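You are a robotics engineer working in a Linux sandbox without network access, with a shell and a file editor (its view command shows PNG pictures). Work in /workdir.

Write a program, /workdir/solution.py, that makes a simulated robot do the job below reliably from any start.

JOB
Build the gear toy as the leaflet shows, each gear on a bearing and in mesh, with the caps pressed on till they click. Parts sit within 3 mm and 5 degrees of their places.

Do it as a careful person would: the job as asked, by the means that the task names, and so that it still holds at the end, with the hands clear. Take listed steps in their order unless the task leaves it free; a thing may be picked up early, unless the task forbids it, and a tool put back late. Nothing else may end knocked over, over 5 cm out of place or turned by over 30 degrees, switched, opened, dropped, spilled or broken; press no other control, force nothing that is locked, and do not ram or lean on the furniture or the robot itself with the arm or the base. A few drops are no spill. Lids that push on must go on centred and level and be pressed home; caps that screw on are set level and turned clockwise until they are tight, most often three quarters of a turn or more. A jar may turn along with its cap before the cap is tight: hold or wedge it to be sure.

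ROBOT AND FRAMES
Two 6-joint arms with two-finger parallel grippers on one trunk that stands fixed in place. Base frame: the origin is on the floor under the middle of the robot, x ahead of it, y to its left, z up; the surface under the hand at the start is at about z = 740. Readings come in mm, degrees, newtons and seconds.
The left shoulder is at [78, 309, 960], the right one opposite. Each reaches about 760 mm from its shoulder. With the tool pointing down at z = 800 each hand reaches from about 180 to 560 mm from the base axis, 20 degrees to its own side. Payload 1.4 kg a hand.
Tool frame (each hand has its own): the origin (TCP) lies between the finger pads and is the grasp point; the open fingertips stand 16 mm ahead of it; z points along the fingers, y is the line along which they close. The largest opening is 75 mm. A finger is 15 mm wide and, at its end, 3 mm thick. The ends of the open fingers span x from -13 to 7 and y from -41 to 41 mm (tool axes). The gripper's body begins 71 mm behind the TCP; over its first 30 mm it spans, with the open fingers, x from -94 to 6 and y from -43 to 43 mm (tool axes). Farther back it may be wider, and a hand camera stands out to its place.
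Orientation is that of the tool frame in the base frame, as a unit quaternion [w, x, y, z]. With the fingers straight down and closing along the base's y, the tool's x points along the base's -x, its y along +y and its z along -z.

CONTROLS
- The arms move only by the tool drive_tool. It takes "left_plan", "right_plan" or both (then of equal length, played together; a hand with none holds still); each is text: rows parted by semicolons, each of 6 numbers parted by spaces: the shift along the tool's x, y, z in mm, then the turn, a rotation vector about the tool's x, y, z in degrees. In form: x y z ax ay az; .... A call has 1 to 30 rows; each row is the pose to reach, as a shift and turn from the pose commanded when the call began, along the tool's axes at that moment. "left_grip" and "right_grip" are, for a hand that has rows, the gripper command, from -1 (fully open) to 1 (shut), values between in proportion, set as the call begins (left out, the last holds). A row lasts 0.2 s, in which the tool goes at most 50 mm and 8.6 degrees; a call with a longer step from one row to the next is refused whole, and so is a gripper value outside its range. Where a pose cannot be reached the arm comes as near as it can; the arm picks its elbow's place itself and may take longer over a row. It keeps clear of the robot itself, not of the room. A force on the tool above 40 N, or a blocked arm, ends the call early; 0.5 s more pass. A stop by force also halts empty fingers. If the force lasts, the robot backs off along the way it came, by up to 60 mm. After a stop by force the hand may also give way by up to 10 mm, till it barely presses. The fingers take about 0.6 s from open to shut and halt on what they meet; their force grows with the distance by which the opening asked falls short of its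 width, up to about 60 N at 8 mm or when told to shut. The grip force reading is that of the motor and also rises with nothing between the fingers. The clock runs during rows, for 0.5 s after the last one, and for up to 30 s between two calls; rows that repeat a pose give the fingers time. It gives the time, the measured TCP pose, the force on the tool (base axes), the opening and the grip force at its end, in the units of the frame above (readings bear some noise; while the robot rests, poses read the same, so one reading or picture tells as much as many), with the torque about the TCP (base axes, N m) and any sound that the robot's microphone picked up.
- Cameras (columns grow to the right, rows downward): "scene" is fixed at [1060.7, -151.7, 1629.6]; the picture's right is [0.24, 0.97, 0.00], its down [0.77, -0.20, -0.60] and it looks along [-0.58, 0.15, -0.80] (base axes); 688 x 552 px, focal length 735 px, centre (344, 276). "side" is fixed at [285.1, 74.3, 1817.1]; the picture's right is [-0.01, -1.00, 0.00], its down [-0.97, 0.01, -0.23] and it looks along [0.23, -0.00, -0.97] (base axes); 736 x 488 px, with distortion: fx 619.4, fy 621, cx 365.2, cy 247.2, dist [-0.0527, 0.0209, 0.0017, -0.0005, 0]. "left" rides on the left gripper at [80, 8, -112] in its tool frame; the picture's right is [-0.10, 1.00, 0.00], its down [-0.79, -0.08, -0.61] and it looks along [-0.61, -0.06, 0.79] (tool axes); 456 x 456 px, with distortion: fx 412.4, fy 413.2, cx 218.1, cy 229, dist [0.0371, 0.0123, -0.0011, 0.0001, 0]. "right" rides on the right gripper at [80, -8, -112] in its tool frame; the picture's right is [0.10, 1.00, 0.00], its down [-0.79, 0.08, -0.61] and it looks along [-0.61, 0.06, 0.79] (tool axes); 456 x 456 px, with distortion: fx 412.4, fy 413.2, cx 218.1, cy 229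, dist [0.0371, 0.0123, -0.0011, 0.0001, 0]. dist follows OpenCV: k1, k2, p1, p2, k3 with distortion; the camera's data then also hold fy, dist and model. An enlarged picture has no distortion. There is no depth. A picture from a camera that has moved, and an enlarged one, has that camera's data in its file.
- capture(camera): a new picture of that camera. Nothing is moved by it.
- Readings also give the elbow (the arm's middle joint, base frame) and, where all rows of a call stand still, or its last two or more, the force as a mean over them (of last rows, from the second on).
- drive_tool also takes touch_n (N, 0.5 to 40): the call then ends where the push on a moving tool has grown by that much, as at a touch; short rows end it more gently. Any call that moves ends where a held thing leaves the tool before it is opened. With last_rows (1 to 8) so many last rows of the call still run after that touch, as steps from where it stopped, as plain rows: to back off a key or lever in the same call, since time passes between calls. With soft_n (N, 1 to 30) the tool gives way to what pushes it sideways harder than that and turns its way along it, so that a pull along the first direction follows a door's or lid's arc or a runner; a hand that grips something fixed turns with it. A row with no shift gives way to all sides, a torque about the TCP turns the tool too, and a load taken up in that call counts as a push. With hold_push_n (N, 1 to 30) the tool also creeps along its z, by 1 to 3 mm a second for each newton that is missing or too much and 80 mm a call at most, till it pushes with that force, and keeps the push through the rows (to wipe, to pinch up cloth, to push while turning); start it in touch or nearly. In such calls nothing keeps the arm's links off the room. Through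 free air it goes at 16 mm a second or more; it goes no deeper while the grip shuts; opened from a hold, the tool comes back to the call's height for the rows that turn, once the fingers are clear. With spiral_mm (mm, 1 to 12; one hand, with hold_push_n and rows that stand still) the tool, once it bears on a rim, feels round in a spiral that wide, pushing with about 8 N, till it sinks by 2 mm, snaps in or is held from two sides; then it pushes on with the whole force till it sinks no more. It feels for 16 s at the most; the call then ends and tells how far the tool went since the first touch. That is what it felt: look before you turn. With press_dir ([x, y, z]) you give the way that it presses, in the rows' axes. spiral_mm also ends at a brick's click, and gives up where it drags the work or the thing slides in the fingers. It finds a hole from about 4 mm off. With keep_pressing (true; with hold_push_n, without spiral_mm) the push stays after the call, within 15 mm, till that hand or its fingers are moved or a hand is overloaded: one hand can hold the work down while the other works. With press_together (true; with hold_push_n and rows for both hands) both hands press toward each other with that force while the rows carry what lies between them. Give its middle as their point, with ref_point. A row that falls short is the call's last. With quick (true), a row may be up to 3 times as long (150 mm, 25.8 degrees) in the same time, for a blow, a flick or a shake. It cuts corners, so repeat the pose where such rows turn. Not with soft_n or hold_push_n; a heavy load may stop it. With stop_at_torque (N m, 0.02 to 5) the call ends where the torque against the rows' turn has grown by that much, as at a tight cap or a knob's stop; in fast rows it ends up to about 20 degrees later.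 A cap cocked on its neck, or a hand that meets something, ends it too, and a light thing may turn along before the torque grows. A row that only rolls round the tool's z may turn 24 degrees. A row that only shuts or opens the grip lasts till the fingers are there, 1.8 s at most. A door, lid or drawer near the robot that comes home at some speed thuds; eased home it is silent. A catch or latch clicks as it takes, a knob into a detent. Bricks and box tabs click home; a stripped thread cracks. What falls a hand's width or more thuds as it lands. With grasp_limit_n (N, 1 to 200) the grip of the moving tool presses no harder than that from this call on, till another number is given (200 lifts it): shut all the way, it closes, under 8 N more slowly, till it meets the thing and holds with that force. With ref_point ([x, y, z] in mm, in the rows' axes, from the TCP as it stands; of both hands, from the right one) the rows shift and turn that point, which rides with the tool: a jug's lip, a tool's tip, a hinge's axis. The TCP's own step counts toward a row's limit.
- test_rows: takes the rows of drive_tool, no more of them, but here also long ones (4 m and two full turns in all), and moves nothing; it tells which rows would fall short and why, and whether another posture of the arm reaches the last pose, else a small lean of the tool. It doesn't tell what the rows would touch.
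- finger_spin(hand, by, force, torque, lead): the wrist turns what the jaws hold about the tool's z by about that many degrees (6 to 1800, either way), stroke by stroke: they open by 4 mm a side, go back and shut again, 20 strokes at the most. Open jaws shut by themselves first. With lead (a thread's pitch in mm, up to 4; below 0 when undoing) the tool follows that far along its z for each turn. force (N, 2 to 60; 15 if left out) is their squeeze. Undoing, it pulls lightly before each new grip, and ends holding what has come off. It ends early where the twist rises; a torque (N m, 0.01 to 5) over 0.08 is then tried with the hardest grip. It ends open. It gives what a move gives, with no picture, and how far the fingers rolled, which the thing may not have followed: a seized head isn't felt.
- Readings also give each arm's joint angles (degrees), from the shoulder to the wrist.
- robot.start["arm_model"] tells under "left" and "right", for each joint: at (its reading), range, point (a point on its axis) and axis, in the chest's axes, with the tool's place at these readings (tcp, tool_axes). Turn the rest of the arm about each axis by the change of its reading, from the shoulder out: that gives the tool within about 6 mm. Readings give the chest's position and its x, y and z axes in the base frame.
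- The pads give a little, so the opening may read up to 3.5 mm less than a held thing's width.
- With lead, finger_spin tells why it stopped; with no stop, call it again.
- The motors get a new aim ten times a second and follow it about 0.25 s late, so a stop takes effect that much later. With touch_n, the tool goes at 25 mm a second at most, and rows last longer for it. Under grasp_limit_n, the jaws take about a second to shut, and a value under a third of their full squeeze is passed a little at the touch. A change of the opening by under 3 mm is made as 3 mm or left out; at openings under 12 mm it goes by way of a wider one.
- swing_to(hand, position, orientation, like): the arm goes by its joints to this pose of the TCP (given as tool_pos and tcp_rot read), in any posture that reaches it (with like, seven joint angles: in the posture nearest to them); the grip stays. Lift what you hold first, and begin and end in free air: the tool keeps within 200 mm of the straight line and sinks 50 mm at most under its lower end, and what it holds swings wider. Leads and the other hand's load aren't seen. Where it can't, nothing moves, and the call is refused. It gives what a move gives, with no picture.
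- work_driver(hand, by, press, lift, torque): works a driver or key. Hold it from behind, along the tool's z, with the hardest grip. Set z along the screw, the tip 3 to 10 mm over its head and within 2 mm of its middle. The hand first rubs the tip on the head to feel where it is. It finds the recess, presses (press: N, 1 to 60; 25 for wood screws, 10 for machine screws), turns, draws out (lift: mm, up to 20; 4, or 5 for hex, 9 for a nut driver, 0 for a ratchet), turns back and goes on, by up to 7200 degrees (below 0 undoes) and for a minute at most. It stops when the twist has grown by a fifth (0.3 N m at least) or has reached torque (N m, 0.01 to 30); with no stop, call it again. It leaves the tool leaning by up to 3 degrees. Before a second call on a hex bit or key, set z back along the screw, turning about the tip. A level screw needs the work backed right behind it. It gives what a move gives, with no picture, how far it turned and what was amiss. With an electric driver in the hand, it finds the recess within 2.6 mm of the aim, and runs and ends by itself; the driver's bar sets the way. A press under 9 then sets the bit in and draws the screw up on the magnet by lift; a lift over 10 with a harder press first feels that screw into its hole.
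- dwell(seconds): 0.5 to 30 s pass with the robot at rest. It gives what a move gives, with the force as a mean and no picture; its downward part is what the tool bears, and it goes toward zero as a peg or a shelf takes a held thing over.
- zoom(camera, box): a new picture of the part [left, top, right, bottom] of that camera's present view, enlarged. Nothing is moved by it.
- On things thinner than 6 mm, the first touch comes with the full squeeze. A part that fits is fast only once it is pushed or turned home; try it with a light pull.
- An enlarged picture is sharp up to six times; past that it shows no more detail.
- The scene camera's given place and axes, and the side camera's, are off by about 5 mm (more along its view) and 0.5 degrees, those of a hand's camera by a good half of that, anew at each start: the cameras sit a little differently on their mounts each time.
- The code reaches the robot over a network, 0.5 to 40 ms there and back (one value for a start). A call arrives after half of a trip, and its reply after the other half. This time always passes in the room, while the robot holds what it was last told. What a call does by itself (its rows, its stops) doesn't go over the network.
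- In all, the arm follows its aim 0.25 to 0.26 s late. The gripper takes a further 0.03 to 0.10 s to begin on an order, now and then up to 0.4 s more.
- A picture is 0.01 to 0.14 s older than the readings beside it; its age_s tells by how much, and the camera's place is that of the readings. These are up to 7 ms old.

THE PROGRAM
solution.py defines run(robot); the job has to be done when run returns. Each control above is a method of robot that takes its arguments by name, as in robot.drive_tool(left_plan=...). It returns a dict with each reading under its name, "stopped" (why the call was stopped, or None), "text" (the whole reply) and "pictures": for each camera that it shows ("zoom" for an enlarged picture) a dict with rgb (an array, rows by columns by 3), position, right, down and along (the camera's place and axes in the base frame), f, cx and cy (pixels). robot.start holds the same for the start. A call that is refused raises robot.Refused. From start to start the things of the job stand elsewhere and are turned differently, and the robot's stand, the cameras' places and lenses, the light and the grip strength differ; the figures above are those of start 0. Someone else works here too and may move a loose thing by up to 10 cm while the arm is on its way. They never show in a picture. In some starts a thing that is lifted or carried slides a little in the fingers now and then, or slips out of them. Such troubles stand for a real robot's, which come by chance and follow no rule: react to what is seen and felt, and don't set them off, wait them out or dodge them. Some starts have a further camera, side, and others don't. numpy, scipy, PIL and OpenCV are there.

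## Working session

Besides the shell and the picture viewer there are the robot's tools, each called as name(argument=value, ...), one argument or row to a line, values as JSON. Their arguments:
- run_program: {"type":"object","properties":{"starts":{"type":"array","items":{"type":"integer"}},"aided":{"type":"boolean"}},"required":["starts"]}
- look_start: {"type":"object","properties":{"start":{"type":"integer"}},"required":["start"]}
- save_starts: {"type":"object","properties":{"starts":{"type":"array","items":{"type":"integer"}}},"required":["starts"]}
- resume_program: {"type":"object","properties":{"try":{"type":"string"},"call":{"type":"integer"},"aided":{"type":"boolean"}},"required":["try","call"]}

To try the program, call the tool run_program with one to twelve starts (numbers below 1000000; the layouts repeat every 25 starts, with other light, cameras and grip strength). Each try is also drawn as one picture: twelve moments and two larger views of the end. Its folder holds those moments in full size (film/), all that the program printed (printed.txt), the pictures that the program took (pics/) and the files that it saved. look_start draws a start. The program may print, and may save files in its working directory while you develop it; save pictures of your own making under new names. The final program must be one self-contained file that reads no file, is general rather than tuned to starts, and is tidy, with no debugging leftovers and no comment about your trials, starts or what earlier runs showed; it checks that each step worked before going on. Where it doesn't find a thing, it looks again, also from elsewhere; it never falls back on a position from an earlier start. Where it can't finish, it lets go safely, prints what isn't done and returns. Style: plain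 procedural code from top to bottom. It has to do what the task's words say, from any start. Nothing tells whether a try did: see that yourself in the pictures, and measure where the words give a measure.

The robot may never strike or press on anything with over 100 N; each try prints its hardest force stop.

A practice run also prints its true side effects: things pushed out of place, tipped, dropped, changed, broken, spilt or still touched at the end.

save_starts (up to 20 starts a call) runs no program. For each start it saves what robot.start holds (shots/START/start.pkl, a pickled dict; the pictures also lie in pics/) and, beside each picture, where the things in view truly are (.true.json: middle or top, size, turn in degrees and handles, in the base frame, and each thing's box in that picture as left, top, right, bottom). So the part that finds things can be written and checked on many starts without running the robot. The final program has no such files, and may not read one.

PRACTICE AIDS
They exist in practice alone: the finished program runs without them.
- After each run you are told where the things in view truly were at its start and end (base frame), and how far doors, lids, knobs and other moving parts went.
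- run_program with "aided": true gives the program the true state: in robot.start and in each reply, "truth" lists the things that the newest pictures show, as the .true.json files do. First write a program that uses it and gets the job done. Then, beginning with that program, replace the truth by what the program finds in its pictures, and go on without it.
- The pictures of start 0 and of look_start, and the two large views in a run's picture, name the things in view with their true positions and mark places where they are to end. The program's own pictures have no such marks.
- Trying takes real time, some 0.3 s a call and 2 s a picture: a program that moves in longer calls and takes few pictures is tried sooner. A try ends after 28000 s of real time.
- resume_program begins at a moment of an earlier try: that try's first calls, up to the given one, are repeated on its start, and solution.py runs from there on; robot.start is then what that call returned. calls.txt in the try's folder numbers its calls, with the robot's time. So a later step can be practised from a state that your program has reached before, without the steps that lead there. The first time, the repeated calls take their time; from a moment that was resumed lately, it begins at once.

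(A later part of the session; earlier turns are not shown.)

View /workdir/m1.png

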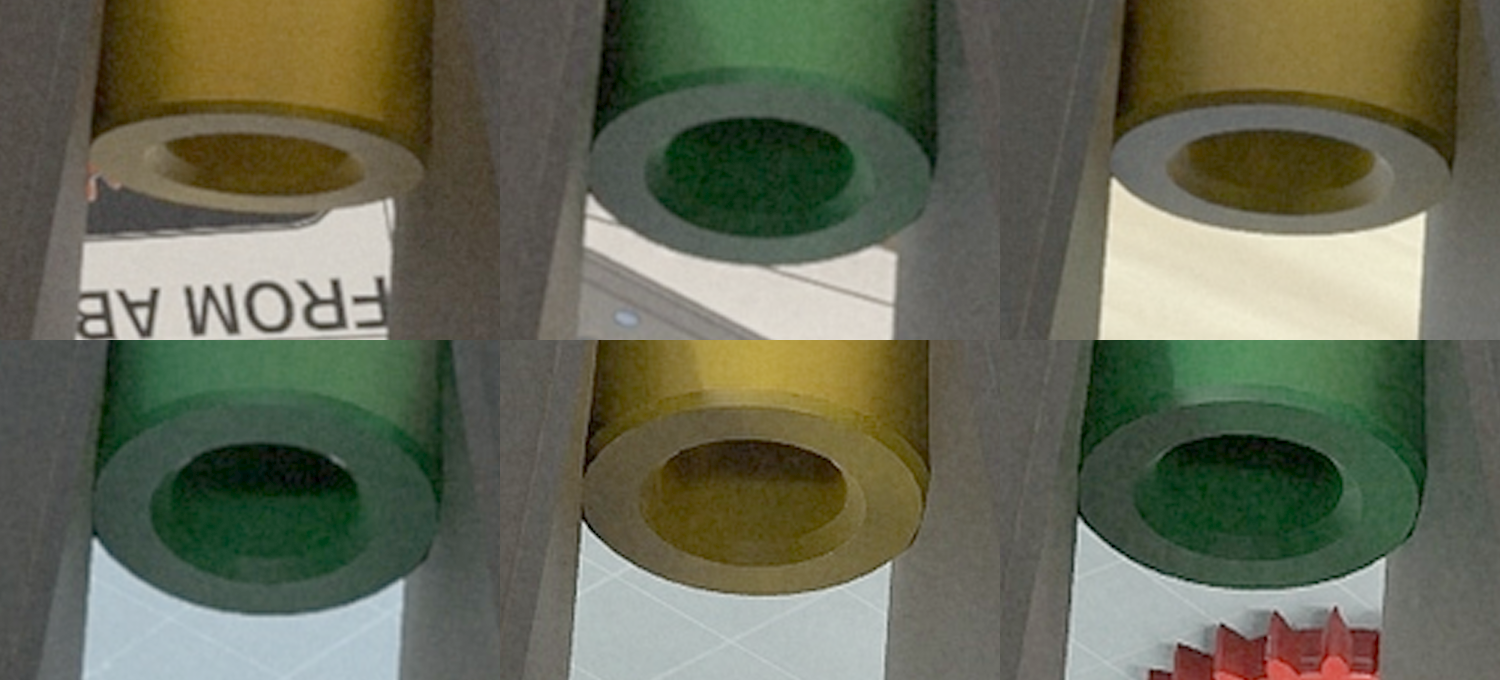

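```bash
cd /workdir; ls; wc -l src/*.py; cat build.sh; cat src/c_shapes.py
```

```text
__pycache__
b2.pkl
build.sh
bundle.py
bundle2.py
cal.pkl
devlib.py
exp1.py
exp2.py
exp3.py
exp4.py
exp5.py
exp6.py
full.py
id.pkl
kin.py
lg.sh
m1.png
m2.png
mont.py
pics
recs.py
runs
sag.pkl
shapes.py
shots
show.py
slips.py
solution.py
src
start0
t1.py
t10.py
t11.py
t12.py
t13.py
t14.py
t15.py
t16.py
t17.py
t18.py
t19.py
t2.py
t20.py
t21.py
t22.py
t23.py
t24.py
t25.py
t26.py
t27.py
t28.py
t29.py
t3.py
t30.py
t31.py
t32.py
t33.py
t4.py
t5.py
t6.py
t7.py
t8.py
t9.py
t_id.py
t_plan.py
t_sag.py
t_sag2.py
t_slide.py
vis.py
x_drag.py
x_lag.py
   85 src/a_math.py
   76 src/b_arm.py
  158 src/c_shapes.py
  188 src/d_vision.py
  149 src/e_motion.py
  118 src/f_calibrate.py
  261 src/g_survey.py
  250 src/h_plan.py
  102 src/i_handle.py
  167 src/j_thread.py
   80 src/k_base.py
   92 src/l_job.py
 1726 total
#!/bin/sh
cd /workdir && cat src/*.py "$@" > solution.py && python3 -c "import solution"
# ---------------------------------------------------------------- the shapes of the toy and of the hand
# A shape lists its edges as rings (x, y, radius, z, weight), tubes (x, y, radius, z0, z1, weight) and
# lines (from, to, weight), and what blocks the view as solids (x, y, radius, z0, z1) and convex hulls.

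COLOURS = ("red", "orange", "yellow", "green", "blue")
STEP = 11.0
AXLES = np.array([((i - 2) * 35.5, 10.25 if i % 2 else -10.25, 54.0 + STEP * i) for i in range(5)])
PLATE_TOP, COLLAR_TOP, MAT_THICKNESS = 15.65, 17.5, 9.0
PLATE = np.array([(sx * 96.3 + 13.7 * np.cos(a), sy * 36.3 + 13.7 * np.sin(a))
                  for k, (sx, sy) in enumerate([(1, 1), (-1, 1), (-1, -1), (1, -1)])
                  for a in np.radians(90 * k + np.linspace(0, 90, 4))])
PLATE_SIZE, MAT_SIZE = np.ptp(PLATE, axis=0), np.array([300.0, 740.0])
WHEEL_PITCH, PINION_PITCH = 360 / 22, 360 / 10
HANDLE = (19.3, 0.0, 24.6)


def hull(points):
    return np.unique(ConvexHull(points).equations.round(5), axis=0)


def base_shape():
    shape = dict(rings=[], tubes=[], lines=[], solids=[])
    for x, y, top in AXLES:
        shape["rings"] += [(x, -40.0, 5.04, PLATE_TOP + 0.1, 1.5), (x, y, 2.73, top, 1.5), (x, y, 3.97, top - 1.94, 1),
                           (x, y, 7.9, COLLAR_TOP, 0.5)]
        shape["tubes"] += [(x, y, 3.97, COLLAR_TOP, top - 1.94, 1)]
        shape["solids"] += [(x, y, 3.97, PLATE_TOP, top - 1.94), (x, y, 2.73, PLATE_TOP, top), (x, -40.0, 5.04, 0, PLATE_TOP)]
    levels = ((PLATE - 0.94 * np.sign(PLATE), PLATE_TOP, 0.4), (PLATE, PLATE_TOP - 0.94, 0.4), (PLATE, 7.0, 1))
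    shape["lines"] = [((*p, z), (*q, z), weight) for outline, z, weight in levels for p, q in zip(outline, np.roll(outline, 1, 0))]
    shape["hulls"] = [hull([(*p, z) for outline, z, _ in levels for p in outline])]
    return shape


def spacer_shape(height):
    h = height / 2 - 0.43
    rings = [(0, 0, r, side * (h - drop), weight) for side in (-1, 1) for r, drop, weight in ((8.06, 0, 1.2), (4.13, 0.4, 1))]
    return dict(rings=rings, tubes=[(0, 0, 8.06, -h, h, 1.5)], solids=[(0, 0, 8.06, 0.4 - h, h - 0.4)])


def bearing_shape():
    rings = [(0, 0, r, side * z, weight) for side in (-1, 1)
             for r, z, weight in ((11, 3.0, 1), (8.83, 3.47, 1), (5.94, 3.09, 1), (4.04, 3.49, 0.7))]
    return dict(rings=rings, tubes=[(0, 0, 11, -3.0, 3.0, 1.5)], solids=[(0, 0, 11, -3.0, 3.0)])


def cap_shape():
    return dict(rings=[(0, 0, 9, -6.7, 1), (0, 0, 9, 5, 1), (0, 0, 7, 7, 1), (0, 0, 4.1, -6.8, 1.5)],
                tubes=[(0, 0, 9, -6.7, 5, 1.5)], solids=[(0, 0, 9, -6.7, 5), (0, 0, 7, 0, 7)])


def teeth(count, profile, low, high):
    """Edges of a ring of teeth; the profile gives (radius, half width) from the root to the tip."""
    lines = []
    for R in euler("Z", np.arange(count) * 360 / count):
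        for side in (-1, 1):
            flank = [R @ (r, side * w, high) for r, w in profile]
            lines += [(p, q, 1) for p, q in zip(flank, flank[1:])]
        lines.append((R @ (profile[-1][0], 0, low), R @ (profile[-1][0], 0, high), 0.5))
    return lines


def wheel_shape():
    return dict(rings=[(0, 0, 24.15, -5, 1), (0, 0, 4.24, 12.08, 2)], solids=[(0, 0, 25.5, -13, -5.1), (0, 0, 9, -13, 12)],
                lines=teeth(22, [(24.15, 2.09), (27.1, 1.59), (29.5, 0.56)], -12.24, -5))


def gear_shape(crank):
    shape = wheel_shape()
    if crank:
        x, y, top = HANDLE
        shape["rings"] += [(0, 0, 10.36, 12.5, 1), (0, 0, 10.36, -5, 0.5), (x, y, 4.44, top - 1.5, 1), (x, y, 2.96, top, 1),
                           (x, y, 3.47, -5, 1)]
        shape["tubes"] = [(0, 0, 10.36, -5, 12.5, 1), (x, y, 4.44, top - 13, top - 1.5, 1), (x, y, 3.47, -5, 7, 1)]
        shape["solids"] += [(0, 0, 10.36, -13, 12), (x, y, 3.47, -5, top), (x, y, 4.44, top - 13, top - 1.5)]
    else:
        shape["lines"] += teeth(10, [(9, 0.47), (12.16, 0.49), (14.6, 0.25)], -5, 12.78)
        shape["rings"] += [(0, 0, 9, 13, 1)]
        shape["solids"] += [(0, 0, 12, -13, 9)]
    return shape


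def make_kinds():
    """For each kind of part: its size, the width that the fingers take it by and how far down they may reach."""
    kinds = {"bearing": dict(sort="bearing", colour=None, radius=11.0, height=7.0, grip=22.0, depth=7.5, shape=bearing_shape()),
             "cap": dict(sort="cap", colour=None, radius=9.0, height=14.0, grip=18.0, depth=10.5, shape=cap_shape())}
    for i, colour in enumerate(COLOURS):
        kinds[colour + " gear"] = dict(sort="gear", colour=colour, radius=29.5, height=26.0, grip=20.7 if i == 4 else 29.2,
                                       depth=15.0, shape=gear_shape(i == 4), crank=i == 4)
        if i:
            kinds[colour + " spacer"] = dict(sort="spacer", colour=colour, radius=7.9, height=STEP * i, grip=15.8, depth=17.0,
                                             shape=spacer_shape(STEP * i))
    for name, kind in kinds.items():
        kind.update(name=name, bulk=[(0, 0, kind["radius"], -kind["height"] / 2, kind["height"] / 2)])
        if kind["sort"] == "gear":
            kind["bulk"] = [(0, 0, 29.5, -13, -5), (0, 0, kind["grip"] / 2, -5, 13)] + [(*HANDLE[:2], 4.5, -5, HANDLE[2])] * kind["crank"]
    return kinds


def bulk_points(solids, T):
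    """For each of the solids, points round its two ends."""
    ring = euler("Z", np.arange(0, 360, 22.5))[:, :, 0]
    return [apply(T, np.concatenate([r * ring + (x, y, z) for z in ends])) for x, y, r, *ends in solids]


def toy_shape(fitted):
    """The base with the parts that are on it. Of the gears, which may turn, only the hubs' edges count."""
    shape = {key: list(items) for key, items in BASE_SHAPE.items()}
    for part in fitted:
        own = dict(part["shape"], lines=[])
        if part["sort"] == "gear":
            own = dict(solids=part["bulk"], rings=[ring for ring in own["rings"] if ring[0] == 0 and ring[3] > 0])
        for key, items in own.items():
            for x, y, r, *rest in items:
                heights = 1 if key == "rings" else 2
                shape[key].append((*apply(part["seat"], (x, y, 0))[:2], r, *np.add(rest[:heights], part["seat"][2, 3]), *rest[heights:]))
    return shape


def finger_outline(width):
    """The edges of the fingers as the hand's camera sees them, in the tool frame."""
    edges = [((6.2, 3.47, 11.6), (6.2, 7.6, -11.4), 1), ((6.2, 7.6, -11.4), (6.2, 21.8, -45.3), 1),
             ((6.2, 0, 15.7), (6.2, 2.74, 15.7), 4), ((4.2, 0, 15.7), (-6.8, 0.07, 15.7), 1),
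             ((-6.8, 0.07, 15.7), (-20.8, 0.25, -0.3), 1), ((-20.8, 0.25, -0.3), (-40.8, 1.56, -25.3), 1)]
    return dict(lines=[(*(np.add([p, q], (0, width / 2, 0)) * (1, side, 1)), weight) for p, q, weight in edges for side in (-1, 1)])


def finger_pieces(width):
    levels = [(-6, 3.2, 16), (-29, 7.6, -11), (-47, 16, -31), (-66, 22, -46), (-95, 24.5, -53)]
    slices = [np.array([(x, width / 2 + y, z) for x in (front, 7) for y in (0, thick)]) for front, thick, z in levels]
    return [np.r_[a, b] * (1, side, 1) for a, b in zip(slices, slices[1:]) for side in (-1, 1)]


def box(xs, ys, zs):
    return np.array([(x, y, z) for z in zs for x in xs for y in ys], float)


def hand_shape(width):
    pieces = finger_pieces(width) + [box((-95, 7), (-65, 65), (-53, -90))]
    return dict(hulls=[hull(piece) for piece in pieces])


def hand_points(width):
    """Points all over the fingers, the gripper's body and its camera, in the tool frame."""
    pieces = [(piece, (4, 1, 5)) for piece in finger_pieces(width)[:2]] + [(piece, (6, 2, 3)) for piece in finger_pieces(width)[2:]]
    pieces += [(box((-95, 7), (-45, 45), (-56, -88)), (9, 8, 2)), (box((7, 72), (-20, 20), (-116, -128)), (6, 4, 2)),
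               (box((72, 100), (-22, 22), (-106, -135)), (4, 5, 3))]
    points = []
    for corners, counts in pieces:
        u, v, w = (np.linspace([1, 0], [0, 1], max(n, 2)) for n in counts)
        points.append(np.einsum("ka,ib,jc,abcd->kijd", w, u, v, corners.reshape(2, 2, 2, 3)).reshape(-1, 3))
    return np.unique(np.concatenate(points).round(1), axis=0)


BASE_SHAPE, WHEEL_SHAPE = base_shape(), wheel_shape()
MAT_SHAPE = dict(hulls=[hull(box(*np.outer(MAT_SIZE, (-0.5, 0.5)), (-MAT_THICKNESS, 0)))])
KINDS = make_kinds()
```

```bash
cd /workdir; cat src/a_math.py src/b_arm.py src/d_vision.py
```

```text
"""Builds the gear toy: spacers, bearings, gears and caps go onto the five axles in the leaflet's order."""
import cv2
import numpy as np
from scipy.ndimage import distance_transform_edt
from scipy.optimize import least_squares
from scipy.spatial import ConvexHull
from scipy.spatial.transform import Rotation

cv2.setNumThreads(1)
inv = np.linalg.inv
norm = np.linalg.norm
UP = np.array([0.0, 0.0, 1.0])
HANDS = ("right", "left")


# ---------------------------------------------------------------- poses (4 x 4, mm and degrees)

def turn(vector):
    return Rotation.from_rotvec(np.radians(np.asarray(vector, float))).as_matrix()


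def turn_of(R):
    return np.degrees(Rotation.from_matrix(R).as_rotvec())


def euler(order, *angles):
    """Turns about the named axes, each riding on the one before; the angles may be arrays."""
    R = np.eye(3)
    for name, angle in zip(order, angles):
        K, a = np.cross(np.eye(3), np.eye(3)["XYZ".index(name)]), np.radians(angle)[..., None, None]
        R = R @ (np.eye(3) + np.sin(a) * K + (1 - np.cos(a)) * (K @ K))
    return R


def pose(p=(0, 0, 0), R=np.eye(3)):
    p = np.asarray(p, float)
    T = np.zeros(np.broadcast_shapes(p.shape[:-1], R.shape[:-2]) + (4, 4))
    T[..., :3, :3], T[..., :3, 3], T[..., 3, 3] = R, p, 1
    return T


def apply(T, P):
    return np.asarray(P, float) @ np.swapaxes(T[..., :3, :3], -1, -2) + (T[:3, 3] if T.ndim == 2 else T[:, None, :3, 3])


def unit(v):
    return v / np.maximum(norm(v, axis=-1, keepdims=True), 1e-9)


def wrap(angle, period=360.0):
    return (angle + period / 2) % period - period / 2


def nudged(T, x):
    """T shifted by x[:3] and turned about its origin by x[3:], both along the base's axes."""
    return pose(T[:3, 3] + x[:3], turn(x[3:]) @ T[:3, :3])


def shifted(T, d):
    return pose(T[..., :3, 3] + d, T[..., :3, :3])


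def offset(T, T0):
    return np.concatenate([T[..., :3, 3] - T0[..., :3, 3], turn_of(T[..., :3, :3] @ np.swapaxes(T0[..., :3, :3], -1, -2))], -1)


def turn_between(a, b):
    """The least rotation that takes the unit vector a to b."""
    axis = np.cross(a, b)
    return turn(unit(axis) * np.degrees(np.arctan2(norm(axis), a @ b)))


def heading(v):
    return np.degrees(np.arctan2(v[..., 1], v[..., 0]))


def lean(T):
    return np.degrees(np.arccos(np.clip(T[..., 2, 2], -1, 1)))


def facing(yaw, pitch, roll=0.0):
    """Tool orientation: straight down at pitch 0; a positive pitch swings the fingers out toward the heading yaw."""
    return euler("ZYZ", yaw, 180.0 - np.asarray(pitch), roll)


# ---------------------------------------------------------------- the arms' geometry

LINK_TO_TOOL = np.array([[0.0, 0, 1], [0, 1, 0], [-1, 0, 0]])
USED_JOINTS = [0, 1, 3, 4, 5, 6]
SAG = np.array([(0, 0.4, 0, 0, 0, 0), (0, 0.22, 0.3, 0, 0, 0), (0, 0, 0, 1.0, 0, 0)])


def arm_from_model(start, hand):
    """Link lengths and limits, with the joints counted as: swing, three bends (downward), side bend, roll."""
    model, chest = start["arm_model"][hand], np.array(start["chest position"], float)
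    at, span, point, axis = (np.array(model[k], float)[USED_JOINTS] for k in ("at", "range", "point", "axis"))
    point += chest
    tool = pose(model["tcp"] + chest, Rotation.from_matrix(np.array(model["tool_axes"]).T).as_matrix())
    wrist = point[4] + axis[4] * ((point[5] - point[4]) @ axis[4])
    arm = dict(hand=hand, foot=np.r_[point[0, :2], point[1, 2]], shoulder=norm(point[1, :2] - point[0, :2]),
               links=norm(np.diff([point[1], point[2], point[3], wrist], axis=0), axis=1),
               tip=(tool[:3, 3] - wrist) @ tool[:3, :3], limits=np.tile([-360.0, 360.0], (6, 1)))
    q = inverse(arm, tool)[0]
    side = euler("ZY", q[0], q[1:4].sum())
    arm["sign"] = np.sign((axis * [UP, side[:, 1], side[:, 1], side[:, 1], side[:, 2], tool[:3, 2]]).sum(1))
    arm["zero"] = q - arm["sign"] * at
    arm["limits"] = np.sort(span * arm["sign"][:, None] + arm["zero"][:, None], axis=1)
    return arm


def forward(arm, q):
    bends = np.radians(np.cumsum(q[..., 1:4], -1))
    out, swing = arm["shoulder"] + np.cos(bends) @ arm["links"], np.radians(q[..., 0])
    wrist = arm["foot"] + np.stack([out * np.cos(swing), out * np.sin(swing), -np.sin(bends) @ arm["links"]], -1)
    R = euler("Z", q[..., 0]) @ euler("YZX", q[..., 1:4].sum(-1), q[..., 4], q[..., 5]) @ LINK_TO_TOOL
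    return pose(wrist + R @ arm["tip"], R)


def inverse(arm, T):
    """Joint angles for tool poses, and the margin (mm of reach or degrees of a joint) that they leave."""
    wrist = T[..., :3, 3] - T[..., :3, :3] @ arm["tip"] - arm["foot"]
    swing = heading(wrist)
    M = euler("Z", -swing) @ T[..., :3, :3] @ LINK_TO_TOOL.T
    last = np.arctan2(-M[..., 2, 0], M[..., 0, 0])
    a, b, c = arm["links"]
    out, down = norm(wrist[..., :2], axis=-1) - arm["shoulder"] - c * np.cos(last), -wrist[..., 2] - c * np.sin(last)
    span = np.hypot(out, down)
    elbow = np.arccos(np.clip((span ** 2 - a * a - b * b) / (2 * a * b), -1, 1))
    first = np.arctan2(down, out) - np.arctan2(b * np.sin(elbow), a + b * np.cos(elbow))
    q = np.stack([swing, *np.degrees([first, elbow, last - first - elbow, np.arcsin(np.clip(M[..., 1, 0], -1, 1)),
                                      np.arctan2(-M[..., 1, 2], M[..., 1, 1])])], -1)
    return q, np.minimum(a + b - span, np.minimum(q - arm["limits"][:, 0], arm["limits"][:, 1] - q).min(-1))


def bent(arm, q, elbow):
    """The joint angles q brought inside their ranges, with the elbow bent by at least so many degrees."""
    q = q + np.maximum(elbow - q[..., 2:3], 0) * (0, -0.5, 1, -0.5, 0, 0)
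    return np.clip(q, arm["limits"][:, 0] + 1, arm["limits"][:, 1] - 1)


def joint_errors(arm, q):
    """How far the joints are off their readings q: each has an offset and gives under the links' weight."""
    return arm["error"][:6] + (np.cos(np.radians(np.cumsum(q[..., 1:4], -1))) - (0.5, 0.9, 0)) @ SAG


def truly(arm, T):
    """Where the tool really is when the motors read T."""
    q = inverse(arm, T)[0]
    return shifted(forward(arm, q + joint_errors(arm, q)), arm["error"][6:])


def as_read(arm, T):
    """What the motors read when the tool really is at T."""
    q = inverse(arm, shifted(T, -arm["error"][6:]))[0]
    return forward(arm, q - joint_errors(arm, q - joint_errors(arm, q)))


def reach_margin(arm, T):
    return np.minimum(inverse(arm, shifted(T, -arm["error"][6:]))[1], inverse(arm, as_read(arm, T))[1])


# ---------------------------------------------------------------- fitting shapes to the edges in pictures

def project(view, P):
    X = (np.asarray(P, float) - view["T"][:3, 3]) @ view["T"][:3, :3]
    return X[..., :2] / np.maximum(X[..., 2:], 1.0) * view["f"] + view["centre"]


def ray(view, uv):
    d = (np.asarray(uv, float) - view["centre"]) / view["f"]
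    return unit(np.concatenate([d, np.ones(d.shape[:-1] + (1,))], -1) @ view["T"][:3, :3].T)


def on_level(view, P, z):
    """The point at height z that lies on the line of sight through P."""
    eye = view["T"][:3, 3]
    return eye + (P - eye) * (z - eye[2]) / (P[2] - eye[2])


def lookup(image, uv):
    return cv2.remap(image, uv.astype(np.float32), None, cv2.INTER_LINEAR, borderMode=cv2.BORDER_CONSTANT)


def edge_field(view, blur):
    """Edges as vectors at twice their angle, in units of the picture's grain."""
    if blur not in view["fields"]:
        lab = cv2.GaussianBlur(cv2.cvtColor(view["rgb"].astype(np.float32) / 255, cv2.COLOR_RGB2Lab), (0, 0), blur)
        gx, gy = cv2.Sobel(lab, cv2.CV_32F, 1, 0, scale=1 / 8), cv2.Sobel(lab, cv2.CV_32F, 0, 1, scale=1 / 8)
        c, s = (cv2.transform(a, np.float32([[1, 0.6, 0.6]])) for a in (gx * gx - gy * gy, 2 * gx * gy))
        size = np.sqrt(np.hypot(c, s)) + 1e-6
        grain = max(2 * float(np.percentile(size[::3, ::3], 30)), 0.5 / blur)
        view["fields"][blur] = np.dstack([c, s]) / (size * grain)[..., None]
    return view["fields"][blur]


def doubled(normal):
    return np.c_[normal[:, 0] ** 2 - normal[:, 1] ** 2, 2 * normal[:, 0] * normal[:, 1]]


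def strength(view, blur, uv, normal, steps):
    """The strength of edges that run across the normals, at the given steps along them."""
    v = lookup(edge_field(view, blur), uv[:, None] + steps[None, :, None] * normal[:, None])
    return np.maximum((v * doubled(normal)[:, None]).sum(2), 0) ** 2 / (np.hypot(v[..., 0], v[..., 1]) + 1e-6)


def squash(g):
    return g * g / (g * g + 4.0)


def edge_points(shape, eye, spacing):
    """Points on a shape's edges, with their directions and weights."""
    found, lines = [], list(shape.get("lines", ()))
    for x, y, r, z, weight in shape.get("rings", ()):
        n = int(np.clip(2 * np.pi * r / spacing, 10, 100))
        a = (np.arange(n) + 0.5) * 2 * np.pi / n
        found.append(np.stack(np.broadcast_arrays(x + r * np.cos(a), y + r * np.sin(a), z, -np.sin(a), np.cos(a), 0, weight), 1))
    for x, y, r, z0, z1, weight in shape.get("tubes", ()):
        distance = np.hypot(eye[0] - x, eye[1] - y)
        if distance > 1.5 * r:
            for a in np.arctan2(eye[1] - y, eye[0] - x) + np.array([-1, 1]) * np.arccos(r / distance):
                lines.append((*((x + r * np.cos(a), y + r * np.sin(a), z) for z in (z0, z1)), weight))
    if lines:
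        p, q, weight = (np.array(column, float) for column in zip(*lines))
        length = norm(q - p, axis=1)
        n = np.clip(length / spacing, 1, 60).astype(int)
        i = np.repeat(np.arange(len(n)), n)
        t = (np.arange(n.sum()) - (np.cumsum(n) - n)[i] + 0.5) / n[i]
        found.append(np.c_[p[i] + t[:, None] * (q - p)[i], unit(q - p)[i], (weight * np.minimum(1, length / spacing))[i]])
    return np.concatenate(found)


def hidden(shape, T, grow, P, eye):
    """Which of the points P the shape, placed at T and grown by a margin, hides from the eye."""
    P, eye = apply(inv(T), P), apply(inv(T), eye)
    D = np.where(np.abs(eye - P) < 1e-6, 1e-6, eye - P)
    blocked = np.zeros(len(P), bool)
    if "solids" in shape:
        x, y, r, z0, z1 = np.array(shape["solids"], float).T[:, :, None]
        u, v = P[:, 0] - x, P[:, 1] - y
        a, b = D[:, 0] ** 2 + D[:, 1] ** 2, u * D[:, 0] + v * D[:, 1]
        root = np.sqrt(np.maximum(b * b - a * (u * u + v * v - (r + grow) ** 2), 0))
        t0, t1 = (z0 - grow - P[:, 2]) / D[:, 2], (z1 + grow - P[:, 2]) / D[:, 2]
        enter, leave = np.maximum((-b - root) / a, np.minimum(t0, t1)), np.minimum((-b + root) / a, np.maximum(t0, t1))
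        blocked |= (np.maximum(enter, 0) < np.minimum(leave, 1)).any(0)
    for planes in shape.get("hulls", ()):
        slope = planes[:, :3] @ D.T + 1e-9
        t = (grow - planes[:, :3] @ P.T - planes[:, 3:]) / slope
        blocked |= np.where(slope < 0, t, 0).max(0) < np.where(slope > 0, t, 1).min(0).clip(None, 1)
    return blocked


def in_sight(view, P, others=()):
    eye, uv = view["T"][:3, 3], project(view, P)
    seen = ((P - eye) @ view["T"][:3, 2] > 20) & (uv > 3).all(1) & (uv < np.array(view["rgb"].shape[1::-1]) - 4).all(1)
    for other in (*view["blockers"], *others):
        seen[seen] = ~hidden(*other, P[seen], eye)
    return seen


def visible_edges(view, shape, T, others=()):
    eye = view["T"][:3, 3]
    edges = edge_points(shape, apply(inv(T), eye), 5.0 * max(norm(T[:3, 3] - eye), 60) / view["f"])
    P = apply(T, edges[:, :3])
    across = np.abs((edges[:, 3:6] @ T[:3, :3].T * unit(P - eye)).sum(1)) < 0.99
    return edges[across & in_sight(view, P, [(shape, T, -0.12), *others])]


def edges_in_picture(view, T, edges):
    P = apply(T, edges[:, :3])
    uv = project(view, P)
    along = unit(project(view, P + 0.1 * edges[:, 3:6] @ T[:3, :3].T) - uv)
    return P, uv, np.c_[-along[:, 1], along[:, 0]]


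def edge_score(view, T, edges):
    """The share of the edges that the picture bears out, 0 to 1."""
    if len(edges) < 8:
        return 0.0
    blur = view["blur"]
    g = strength(view, blur, *edges_in_picture(view, T, edges)[1:], blur * np.array([-0.8, 0, 0.8, -3.5, 3.5]))
    on, off = g[:, :3].max(1), g[:, 3:].mean(1)
    return float(np.average(squash(on) * np.clip(1.5 * (1 - off / (on + 1e-6)), 0, 1), weights=edges[:, 6]))


def best_shifts(view, shape, T, reach, others=(), count=2):
    """(score, pose) of the best matches when the shape is slid across the picture by up to reach mm."""
    edges, eye = visible_edges(view, shape, T, others), view["T"][:3, 3]
    if len(edges) < 12:
        return []
    if "coarse" not in view:
        field = cv2.resize(edge_field(view, 2.4), None, fx=0.5, fy=0.5, interpolation=cv2.INTER_AREA)
        size = norm(field, axis=2, keepdims=True) + 1e-6
        view["coarse"] = field / size * squash(size)
    pad = int(np.clip(reach * view["f"] / norm(T[:3, 3] - eye) / 2, 2, 90))
    _, uv, normal = edges_in_picture(view, T, edges)
    ij = (uv / 2 + 0.25).astype(int)
    low, high = ij.min(0), ij.max(0) + 1
    template = np.zeros((high[1] - low[1], high[0] - low[0], 2), np.float32)
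    np.add.at(template, (ij[:, 1] - low[1], ij[:, 0] - low[0]), doubled(normal) * edges[:, 6:] / edges[:, 6].sum())
    field = cv2.copyMakeBorder(view["coarse"], pad, pad, pad, pad, cv2.BORDER_CONSTANT)
    scores = cv2.matchTemplate(np.ascontiguousarray(field[low[1]:high[1] + 2 * pad, low[0]:high[0] + 2 * pad]), template, cv2.TM_CCORR)
    rows, cols = np.nonzero(scores == cv2.dilate(scores, np.ones((5, 5), np.uint8)))
    middle, found = project(view, T[:3, 3]), []
    for k in np.argsort(-scores[rows, cols])[:count]:
        R = turn_between(ray(view, middle), ray(view, middle + 2 * (np.array([cols[k], rows[k]]) - pad)))
        found.append((float(scores[rows[k], cols[k]]), pose(eye + R @ (T[:3, 3] - eye), T[:3, :3])))
    return found


def match_edges(view, T, edges, width):
    """For each edge point: the distance in pixels to the nearest edge seen, its weight, and its slope by the pose."""
    P, uv, normal = edges_in_picture(view, T, edges)
    steps = np.arange(-np.ceil(width) - 1, np.ceil(width) + 1.5)
    g = strength(view, view["blur"] if width < 5 else 1.6, uv, normal, steps)
    before, here, after = g[:, :-2], g[:, 1:-1], g[:, 2:]
    merit = ((here >= before) & (here > after)) * np.sqrt(here) * squash(here) * np.exp(-2 * (steps[1:-1] / width) ** 2)
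    best = np.arange(len(g)), merit.argmax(1)
    before, here, after, found = before[best], here[best], after[best], merit[best] > 0
    miss = steps[1:-1][best[1]] + 0.5 * (before - after) / np.minimum(before - 2 * here + after, -1e-6)
    X = (P - view["T"][:3, 3]) @ view["T"][:3, :3]
    slope = np.c_[normal, -(normal * X[:, :2]).sum(1) / X[:, 2]] * (view["f"] / X[:, 2:]) @ view["T"][:3, :3].T
    return miss * found, edges[:, 6] * squash(here) * found, np.c_[slope, np.radians(np.cross(P - T[:3, 3], slope))]


def refine(views, shape, T, prior, sigma, others=(), widths=(10, 7, 5, 3, 2.5, 2)):
    """Pulls the pose T onto the edges, held to the pose prior within sigma. Returns pose, score and information."""
    info = held = np.diag(1 / np.square(sigma, dtype=float))
    for width in widths:
        edges = [visible_edges(view, shape, T, others) for view in views]
        matches = [match_edges(view, T, e, width) for view, e in zip(views, edges) if len(e) >= 8]
        if not matches:
            return T, 0.0, held
        miss, weight, slope = (np.concatenate(column) for column in zip(*matches))
        step = np.zeros(6)
        for scale in (width / 2, width / 3, width / 4, width / 4):
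            robust = weight / (1 + ((miss - slope @ step) / scale) ** 2) ** 2 / max(width / 2, 1) ** 2
            info = slope.T @ (slope * robust[:, None]) + held
            step = np.linalg.solve(info, slope.T @ (robust * miss) + held @ offset(prior, T))
        T = nudged(T, step)
    return T, float(np.average([edge_score(v, T, e) for v, e in zip(views, edges)], weights=[len(e) + 1e-6 for e in edges])), info


def search(view, shape, guesses, reach, sigma, others=(), tries=3, widths=(10, 7, 5, 3, 2.5, 2)):
    """The best fit that starts from any of the guessed poses, each slid by up to reach mm."""
    starts = sorted((s for T in guesses for s in best_shifts(view, shape, T, reach, others, max(1, tries // len(guesses)))), key=lambda s: -s[0])
    fits = [refine([view], shape, T, T, sigma, others, widths) for _, T in starts[:tries]]
    return max(fits, key=lambda fit: fit[1], default=(guesses[0], 0.0, np.eye(6)))
```

```bash
cd /workdir; cat src/e_motion.py src/f_calibrate.py
```

```text
# ---------------------------------------------------------------- moving the arms and taking pictures

DEAD_BAND = np.array([0.05, 0.22, 0.25, 0.35, 0.3, 0.3])


class Trouble(Exception):
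    """A step did not work out."""


def camera_pose(picture):
    axes = np.array([picture["right"], picture["down"], picture["along"]], float).T
    return pose(picture["position"], Rotation.from_matrix(axes).as_matrix())


def listen(arm, reply):
    arm["clicked"] = arm.get("clicked") or "snap" in reply["text"] or "click" in reply["text"]
    return reply


def take_readings(arm, reply):
    hand = arm["hand"]
    arm["read"] = pose(reply[hand + "_tool_pos"], Rotation.from_quat(np.roll(reply[hand + "_tcp_rot"], -1)).as_matrix())
    arm["tool"] = truly(arm, arm["read"])
    arm["width"], arm["force"] = reply[hand + "_grip_width"], np.array(reply[hand + "_force"], float)
    return listen(arm, reply)


def set_up_arm(robot, hand):
    arm = arm_from_model(robot.start, hand)
    picture = robot.start["pictures"][hand]
    arm.update(robot=robot, side=np.sign(arm["foot"][1]), error=np.zeros(9), trim=np.zeros(3), held=None, sightings=[], mishaps=[],
               lens=dict(f=picture["f"], centre=np.array([picture["cx"], picture["cy"]]), size=np.array(picture["rgb"].shape[1::-1])))
    take_readings(arm, robot.start)
    arm["aim"] = arm["read"]
    arm["mount"] = arm["finger_mount"] = arm["given_mount"] = inv(arm["read"]) @ camera_pose(picture)
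    return arm


def rest(arm, seconds=0.5):
    return take_readings(arm, arm["robot"].dwell(seconds=seconds))


def swing(arm, T):
    """A free move by the joints."""
    aim = as_read(arm, T)
    try:
        reply = arm["robot"].swing_to(hand=arm["hand"], position=aim[:3, 3].tolist(),
                                      orientation=np.roll(Rotation.from_matrix(aim[:3, :3]).as_quat(), 1).tolist())
    except arm["robot"].Refused as refusal:
        raise Trouble("the %s arm cannot swing there (%s)" % (arm["hand"], refusal))
    take_readings(arm, reply)
    arm["aim"] = arm["read"] if reply["stopped"] else aim
    if reply["stopped"]:
        raise Trouble("the %s arm was stopped: %s" % (arm["hand"], reply["stopped"]))
    rest(arm, 1.5)


def drive(arm, aims, speed, **options):
    """Sends the arm's aim along straight lines through the given poses (as read), at speed mm/s.

    It goes slower where the elbow is nearly straight, since quick bending there throws the readings off."""
    rows, last = [], arm["aim"]
    for aim in aims:
        steps = offset(aim, last) * np.linspace(0, 1, 401)[:, None]
        q = bent(arm, inverse(arm, pose(last[:3, 3] + steps[:, :3], turn(steps[:, 3:]) @ last[:3, :3]))[0], 11)
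        pace = max(norm(steps[1, :3]) / (0.2 * speed), norm(steps[1, 3:]) / np.clip(0.1 * speed, 2, 7), 1e-6)
        clock = np.cumsum(np.maximum(np.abs(np.diff(550 / q[:, 2])), pace))
        rows += list(q[1:][np.searchsorted(clock, np.linspace(0, clock[-1], int(np.ceil(clock[-1])) + 1)[1:])])
        last = aim
    rows = forward(arm, np.array(rows))
    for first in range(0, len(rows), 30):
        moves = inv(arm["aim"]) @ rows[first:first + 30]
        plan = ";".join(" ".join("%.3f" % v for v in row) for row in offset(moves, np.eye(4)))
        try:
            reply = take_readings(arm, arm["robot"].drive_tool(**{arm["hand"] + "_plan": plan}, **options))
        except arm["robot"].Refused as refusal:
            raise Trouble("the %s arm refuses the move (%s)" % (arm["hand"], refusal))
        if reply["stopped"] or "out of reach" in reply["text"]:
            arm["aim"] = arm["read"]
            break
        arm["aim"] = arm["aim"] @ moves[-1]
    return reply


def aim_for(arm, T):
    """The aim with which the tool comes to rest at the true pose T, allowing for the joints' friction and sag."""
    q, now = inverse(arm, as_read(arm, T))[0], inverse(arm, arm["read"])[0]
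    return shifted(forward(arm, q + DEAD_BAND * np.clip((q - now) / 0.25, -1, 1)), arm["trim"])


def move(arm, path, speed=120.0, within=12.0, **options):
    """Moves the tool through true poses in free air, and on toward the last till it is within so many mm."""
    *path, T = np.array(path, float).reshape(-1, 4, 4)
    for _ in range(4):
        reply = drive(arm, [shifted(as_read(arm, step), arm["trim"]) for step in path] + [aim_for(arm, T)], speed, **options)
        path, miss = [], (T - arm["tool"])[:3, 3]
        if reply["stopped"] or norm(miss) > 25:
            break
        if norm(miss * (1, 1, 0.6)) < within:
            return
        arm["trim"] = np.clip(arm["trim"] + miss * (0.7 if norm(miss) > 3 else 0.25), -15, 15)
    if reply["stopped"] or norm(miss) > max(within, 5):
        arm["trim"] = np.zeros(3)
        raise Trouble("the %s arm did not get where it was sent (%s)" % (arm["hand"], reply["stopped"] or "%.0f mm short" % norm(miss)))


def grip_option(arm, width):
    return {arm["hand"] + "_grip": float(np.clip(1 - width / 37.5, -1, 1))}


def set_fingers(arm, width, **options):
    return drive(arm, [arm["aim"]], 50, **grip_option(arm, width), **options)


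def place_view(arm, view):
    """Gives a picture its true camera pose, and the hand as something that blocks its sight."""
    view["tool"] = truly(arm, view["read"])
    view["T"], view["blockers"] = view["tool"] @ arm["mount"], [(hand_shape(view["width"]), view["tool"], 0.5)]
    return view


def picture(arm, middle=None, half=0.0):
    """The hand camera's whole view, or the part within half mm of the point middle, enlarged."""
    lens = arm["lens"]
    corners = np.r_[0, 0, lens["size"]]
    if middle is not None:
        camera = dict(lens, T=arm["tool"] @ arm["mount"])
        side = np.clip(half * lens["f"] / norm(middle - camera["T"][:3, 3]), lens["size"][0] / 12, lens["size"].min() / 2)
        uv = np.clip(project(camera, middle), side, lens["size"] - side)
        corners = np.r_[uv - side, uv + side]
    shot = listen(arm, arm["robot"].zoom(camera=arm["hand"], box=[int(v) for v in corners]))["pictures"]["zoom"]
    return place_view(arm, dict(rgb=np.ascontiguousarray(shot["rgb"]), f=float(shot["f"]), centre=np.array([shot["cx"], shot["cy"]]) - 0.5,
                                read=camera_pose(shot) @ inv(arm["given_mount"]), width=arm["width"], fields={}, blur=0.9))


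def parking(cell, arm):
    return pose(arm["foot"] * (1, 1, 0) + (200, arm["side"] * 130, cell["table"] + 250), facing(0, 0))


def take_over(cell, arm):
    """Sends the other arm out of the way."""
    other = cell["arms"]["left" if arm["hand"] == "right" else "right"]
    if norm(offset(other["tool"], parking(cell, other))[:3]) > 40:
        if "mat" in cell:
            travel(cell, other, parking(cell, other))
        else:
            swing(other, parking(cell, other))


# ---------------------------------------------------------------- finding the base and calibrating on it

GRID_ORIGIN, GRID_SIZE = np.array([120.0, -660.0]), (720, 1320)


def top_down(view, z, scale):
    """The picture laid onto the level z (rows along x, columns along y, scale mm a cell), and where it is valid."""
    x, y = (GRID_ORIGIN[k] + np.arange(0, GRID_SIZE[k], scale) for k in (0, 1))
    P = np.stack(np.broadcast_arrays(x[:, None], y[None, :], z), -1)
    coarse = P[::4, ::4]
    valid = in_sight(view, coarse.reshape(-1, 3)).reshape(coarse.shape[:2]).astype(np.uint8)
    valid = cv2.erode(valid, np.ones((2, 2), np.uint8), anchor=(0, 0)).repeat(4, 0).repeat(4, 1)[:len(x), :len(y)]
    return lookup(view["rgb"], project(view, P)), valid > 0


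def guess_base(view, z):
    """Poses at which the dark plate could lie in this picture."""
    image, valid = top_down(view, z + PLATE_TOP, 4)
    grey = image.max(2).astype(np.float32)
    dark = np.where(grey < 0.5 * np.percentile(grey[valid], 70), 1.0, -1.0).astype(np.float32) * valid
    found = []
    for yaw in range(0, 180, 6):
        outline = PLATE @ euler("Z", yaw)[:2, :2].T
        template = np.zeros((81, 81), np.float32)
        for grow, value in ((1.25, -1), (1.0, 1)):
            cv2.fillConvexPoly(template, np.int32(np.round(40 + outline[:, ::-1] * grow / 4)), value)
        fit = cv2.filter2D(dark, -1, template, borderType=cv2.BORDER_CONSTANT) - cv2.filter2D(np.maximum(-dark, 0), -1, np.abs(template), borderType=cv2.BORDER_CONSTANT)
        _, score, _, (col, row) = cv2.minMaxLoc(fit)
        found.append((score, yaw, np.r_[GRID_ORIGIN + 4 * np.array([row, col]), z]))
    return [pose(p, euler("Z", yaw + flip)) for _, yaw, p in sorted(found, key=lambda f: -f[0])[:3] for flip in (0, 180)]


def fit_base_from_afar(view, guesses, reach, shape=BASE_SHAPE, others=()):
    return search(view, shape, guesses, reach, (25, 25, 25, 5, 5, 5), others, tries=6, widths=(16, 12, 10, 7, 5, 3, 2.5, 2))


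def find_base(cell, arm):
    """Looks over the middle of the table, from several places if need be. Returns the view and the fit."""
    for x, y in ((330, 60), (330, -60), (330, 180), (400, 0), (260, 0), (330, 320)):
        swing(arm, pose((x, arm["side"] * y, cell["table"] + 260), facing(0, 5)))
        view = picture(arm)
        fit = fit_base_from_afar(view, guess_base(view, cell["table"] + MAT_THICKNESS), 20)
        if fit[1] > 0.5 and len(visible_edges(view, BASE_SHAPE, fit[0])) > 120:
            return view, fit
    raise Trouble("the toy's base is not to be seen")


def fit_mount(arm, views):
    """Moves the camera on its mount till the fingers appear where the pictures show them."""
    rgb = np.mean([view["rgb"] for view in views], 0).astype(np.uint8)
    view = dict(views[0], rgb=rgb, T=arm["given_mount"], blockers=[], fields={})
    view.pop("coarse", None)
    T, score, _ = search(view, finger_outline(view["width"]), [np.eye(4)], 9, (10, 10, 10, 0.01, 0.01, 0.01))
    if score > 0.6:
        arm["finger_mount"] = shifted(arm["given_mount"], -T[:3, 3])
    return score > 0.6


def learn_from(cell, arm, view, fit):
    """Adds a sighting of the base and finds the offsets of the joints with which all sightings put it at one level place."""
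    if fit[1] < 0.45 or len(visible_edges(view, BASE_SHAPE, fit[0])) < 120:
        return
    spread = inv(fit[2]) + np.diag([1.0, 1.0, 1.0, 0.25, 0.25, 0.25]) ** 2
    arm["sightings"].append((view["read"], inv(view["T"]) @ fit[0], np.linalg.cholesky(inv(spread)).T))
    arms, start = list(cell["arms"].values()), cell["base"]

    def unpack(x):
        for arm, values in zip(arms, x[4:].reshape(2, 12)):
            arm["error"], arm["mount"] = values[:9], pose(R=turn(values[9:])) @ arm["finger_mount"]
        return pose(start[:3, 3] + x[:3], euler("Z", heading(start[:3, 0]) + x[3]))

    def misses(x):
        base = unpack(x)
        rows = [weight @ offset(truly(arm, read) @ arm["mount"] @ seen, base) for arm in arms for read, seen, weight in arm["sightings"]]
        return np.r_[np.concatenate(rows), x[4:] / np.tile([1, 1.5, 2, 4, 4, 4, 15, 15, 15, 0.3, 0.3, 0.3], 2), (base[2, 3] - cell["table"] - MAT_THICKNESS) / 6]

    cell["base"] = unpack(least_squares(misses, np.r_[np.zeros(4), arms[0]["error"], np.zeros(3), arms[1]["error"], np.zeros(3)], loss="soft_l1").x)


def calibration_poses(cell, arm, count):
    """Poses that look at the base from safe heights, as unlike each other in the joints as can be."""
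    target = apply(cell["base"], (0, 0, 30))
    toward = heading(target - arm["foot"])
    yaw, pitch, roll, distance = (a.ravel() for a in np.meshgrid(toward + np.arange(-75, 76, 15), np.arange(-10, 46, 5), (-30, 0, 30), (280, 340, 400)))
    R = facing(yaw, pitch, roll)
    poses = pose(target - (R @ (arm["mount"] @ np.r_[0, -0.22, 0.97, 0])[:3]) * distance[:, None] - R @ arm["mount"][:3, 3], R)
    q, margin = inverse(arm, poses)[0], reach_margin(arm, poses)
    lowest = apply(poses, hand_points(75))[..., 2].min(1)
    good = (margin > 16) & (lowest > cell["table"] + 165) & (poses[:, 1, 3] * arm["side"] > -90) & (poses[:, 0, 3] > 260) & (poses[:, 0, 3] < 620)
    q, poses, chosen = q[good], poses[good], [inverse(arm, arm["tool"])[0]]
    for _ in range(count):
        k = norm(q[:, None] - np.array(chosen), axis=2).min(1).argmax()
        chosen.append(q[k])
    tour = [chosen.pop(0)]
    while chosen:
        tour.append(chosen.pop(int(norm(np.array(chosen) - tour[-1], axis=1).argmin())))
    return forward(arm, np.array(tour[1:]))


def calibrate(cell):
    """Learns how each hand's camera sits and how far the joints' readings are off."""
    for arm in cell["arms"].values():
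        take_over(cell, arm)
        view, fit = find_base(cell, arm)
        cell.setdefault("base", fit[0])
        views = []
        for T in [*calibration_poses(cell, arm, 7), None]:
            views.append(view)
            mounted = fit_mount(arm, views)
            learn_from(cell, arm, view, fit)
            if T is not None:
                swing(arm, T)
                view = picture(arm)
                fit = fit_base_from_afar(view, [cell["base"]], 30)
        if len(arm["sightings"]) < 4 or not mounted:
            raise Trouble("the %s hand's camera could not be calibrated" % arm["hand"])
```

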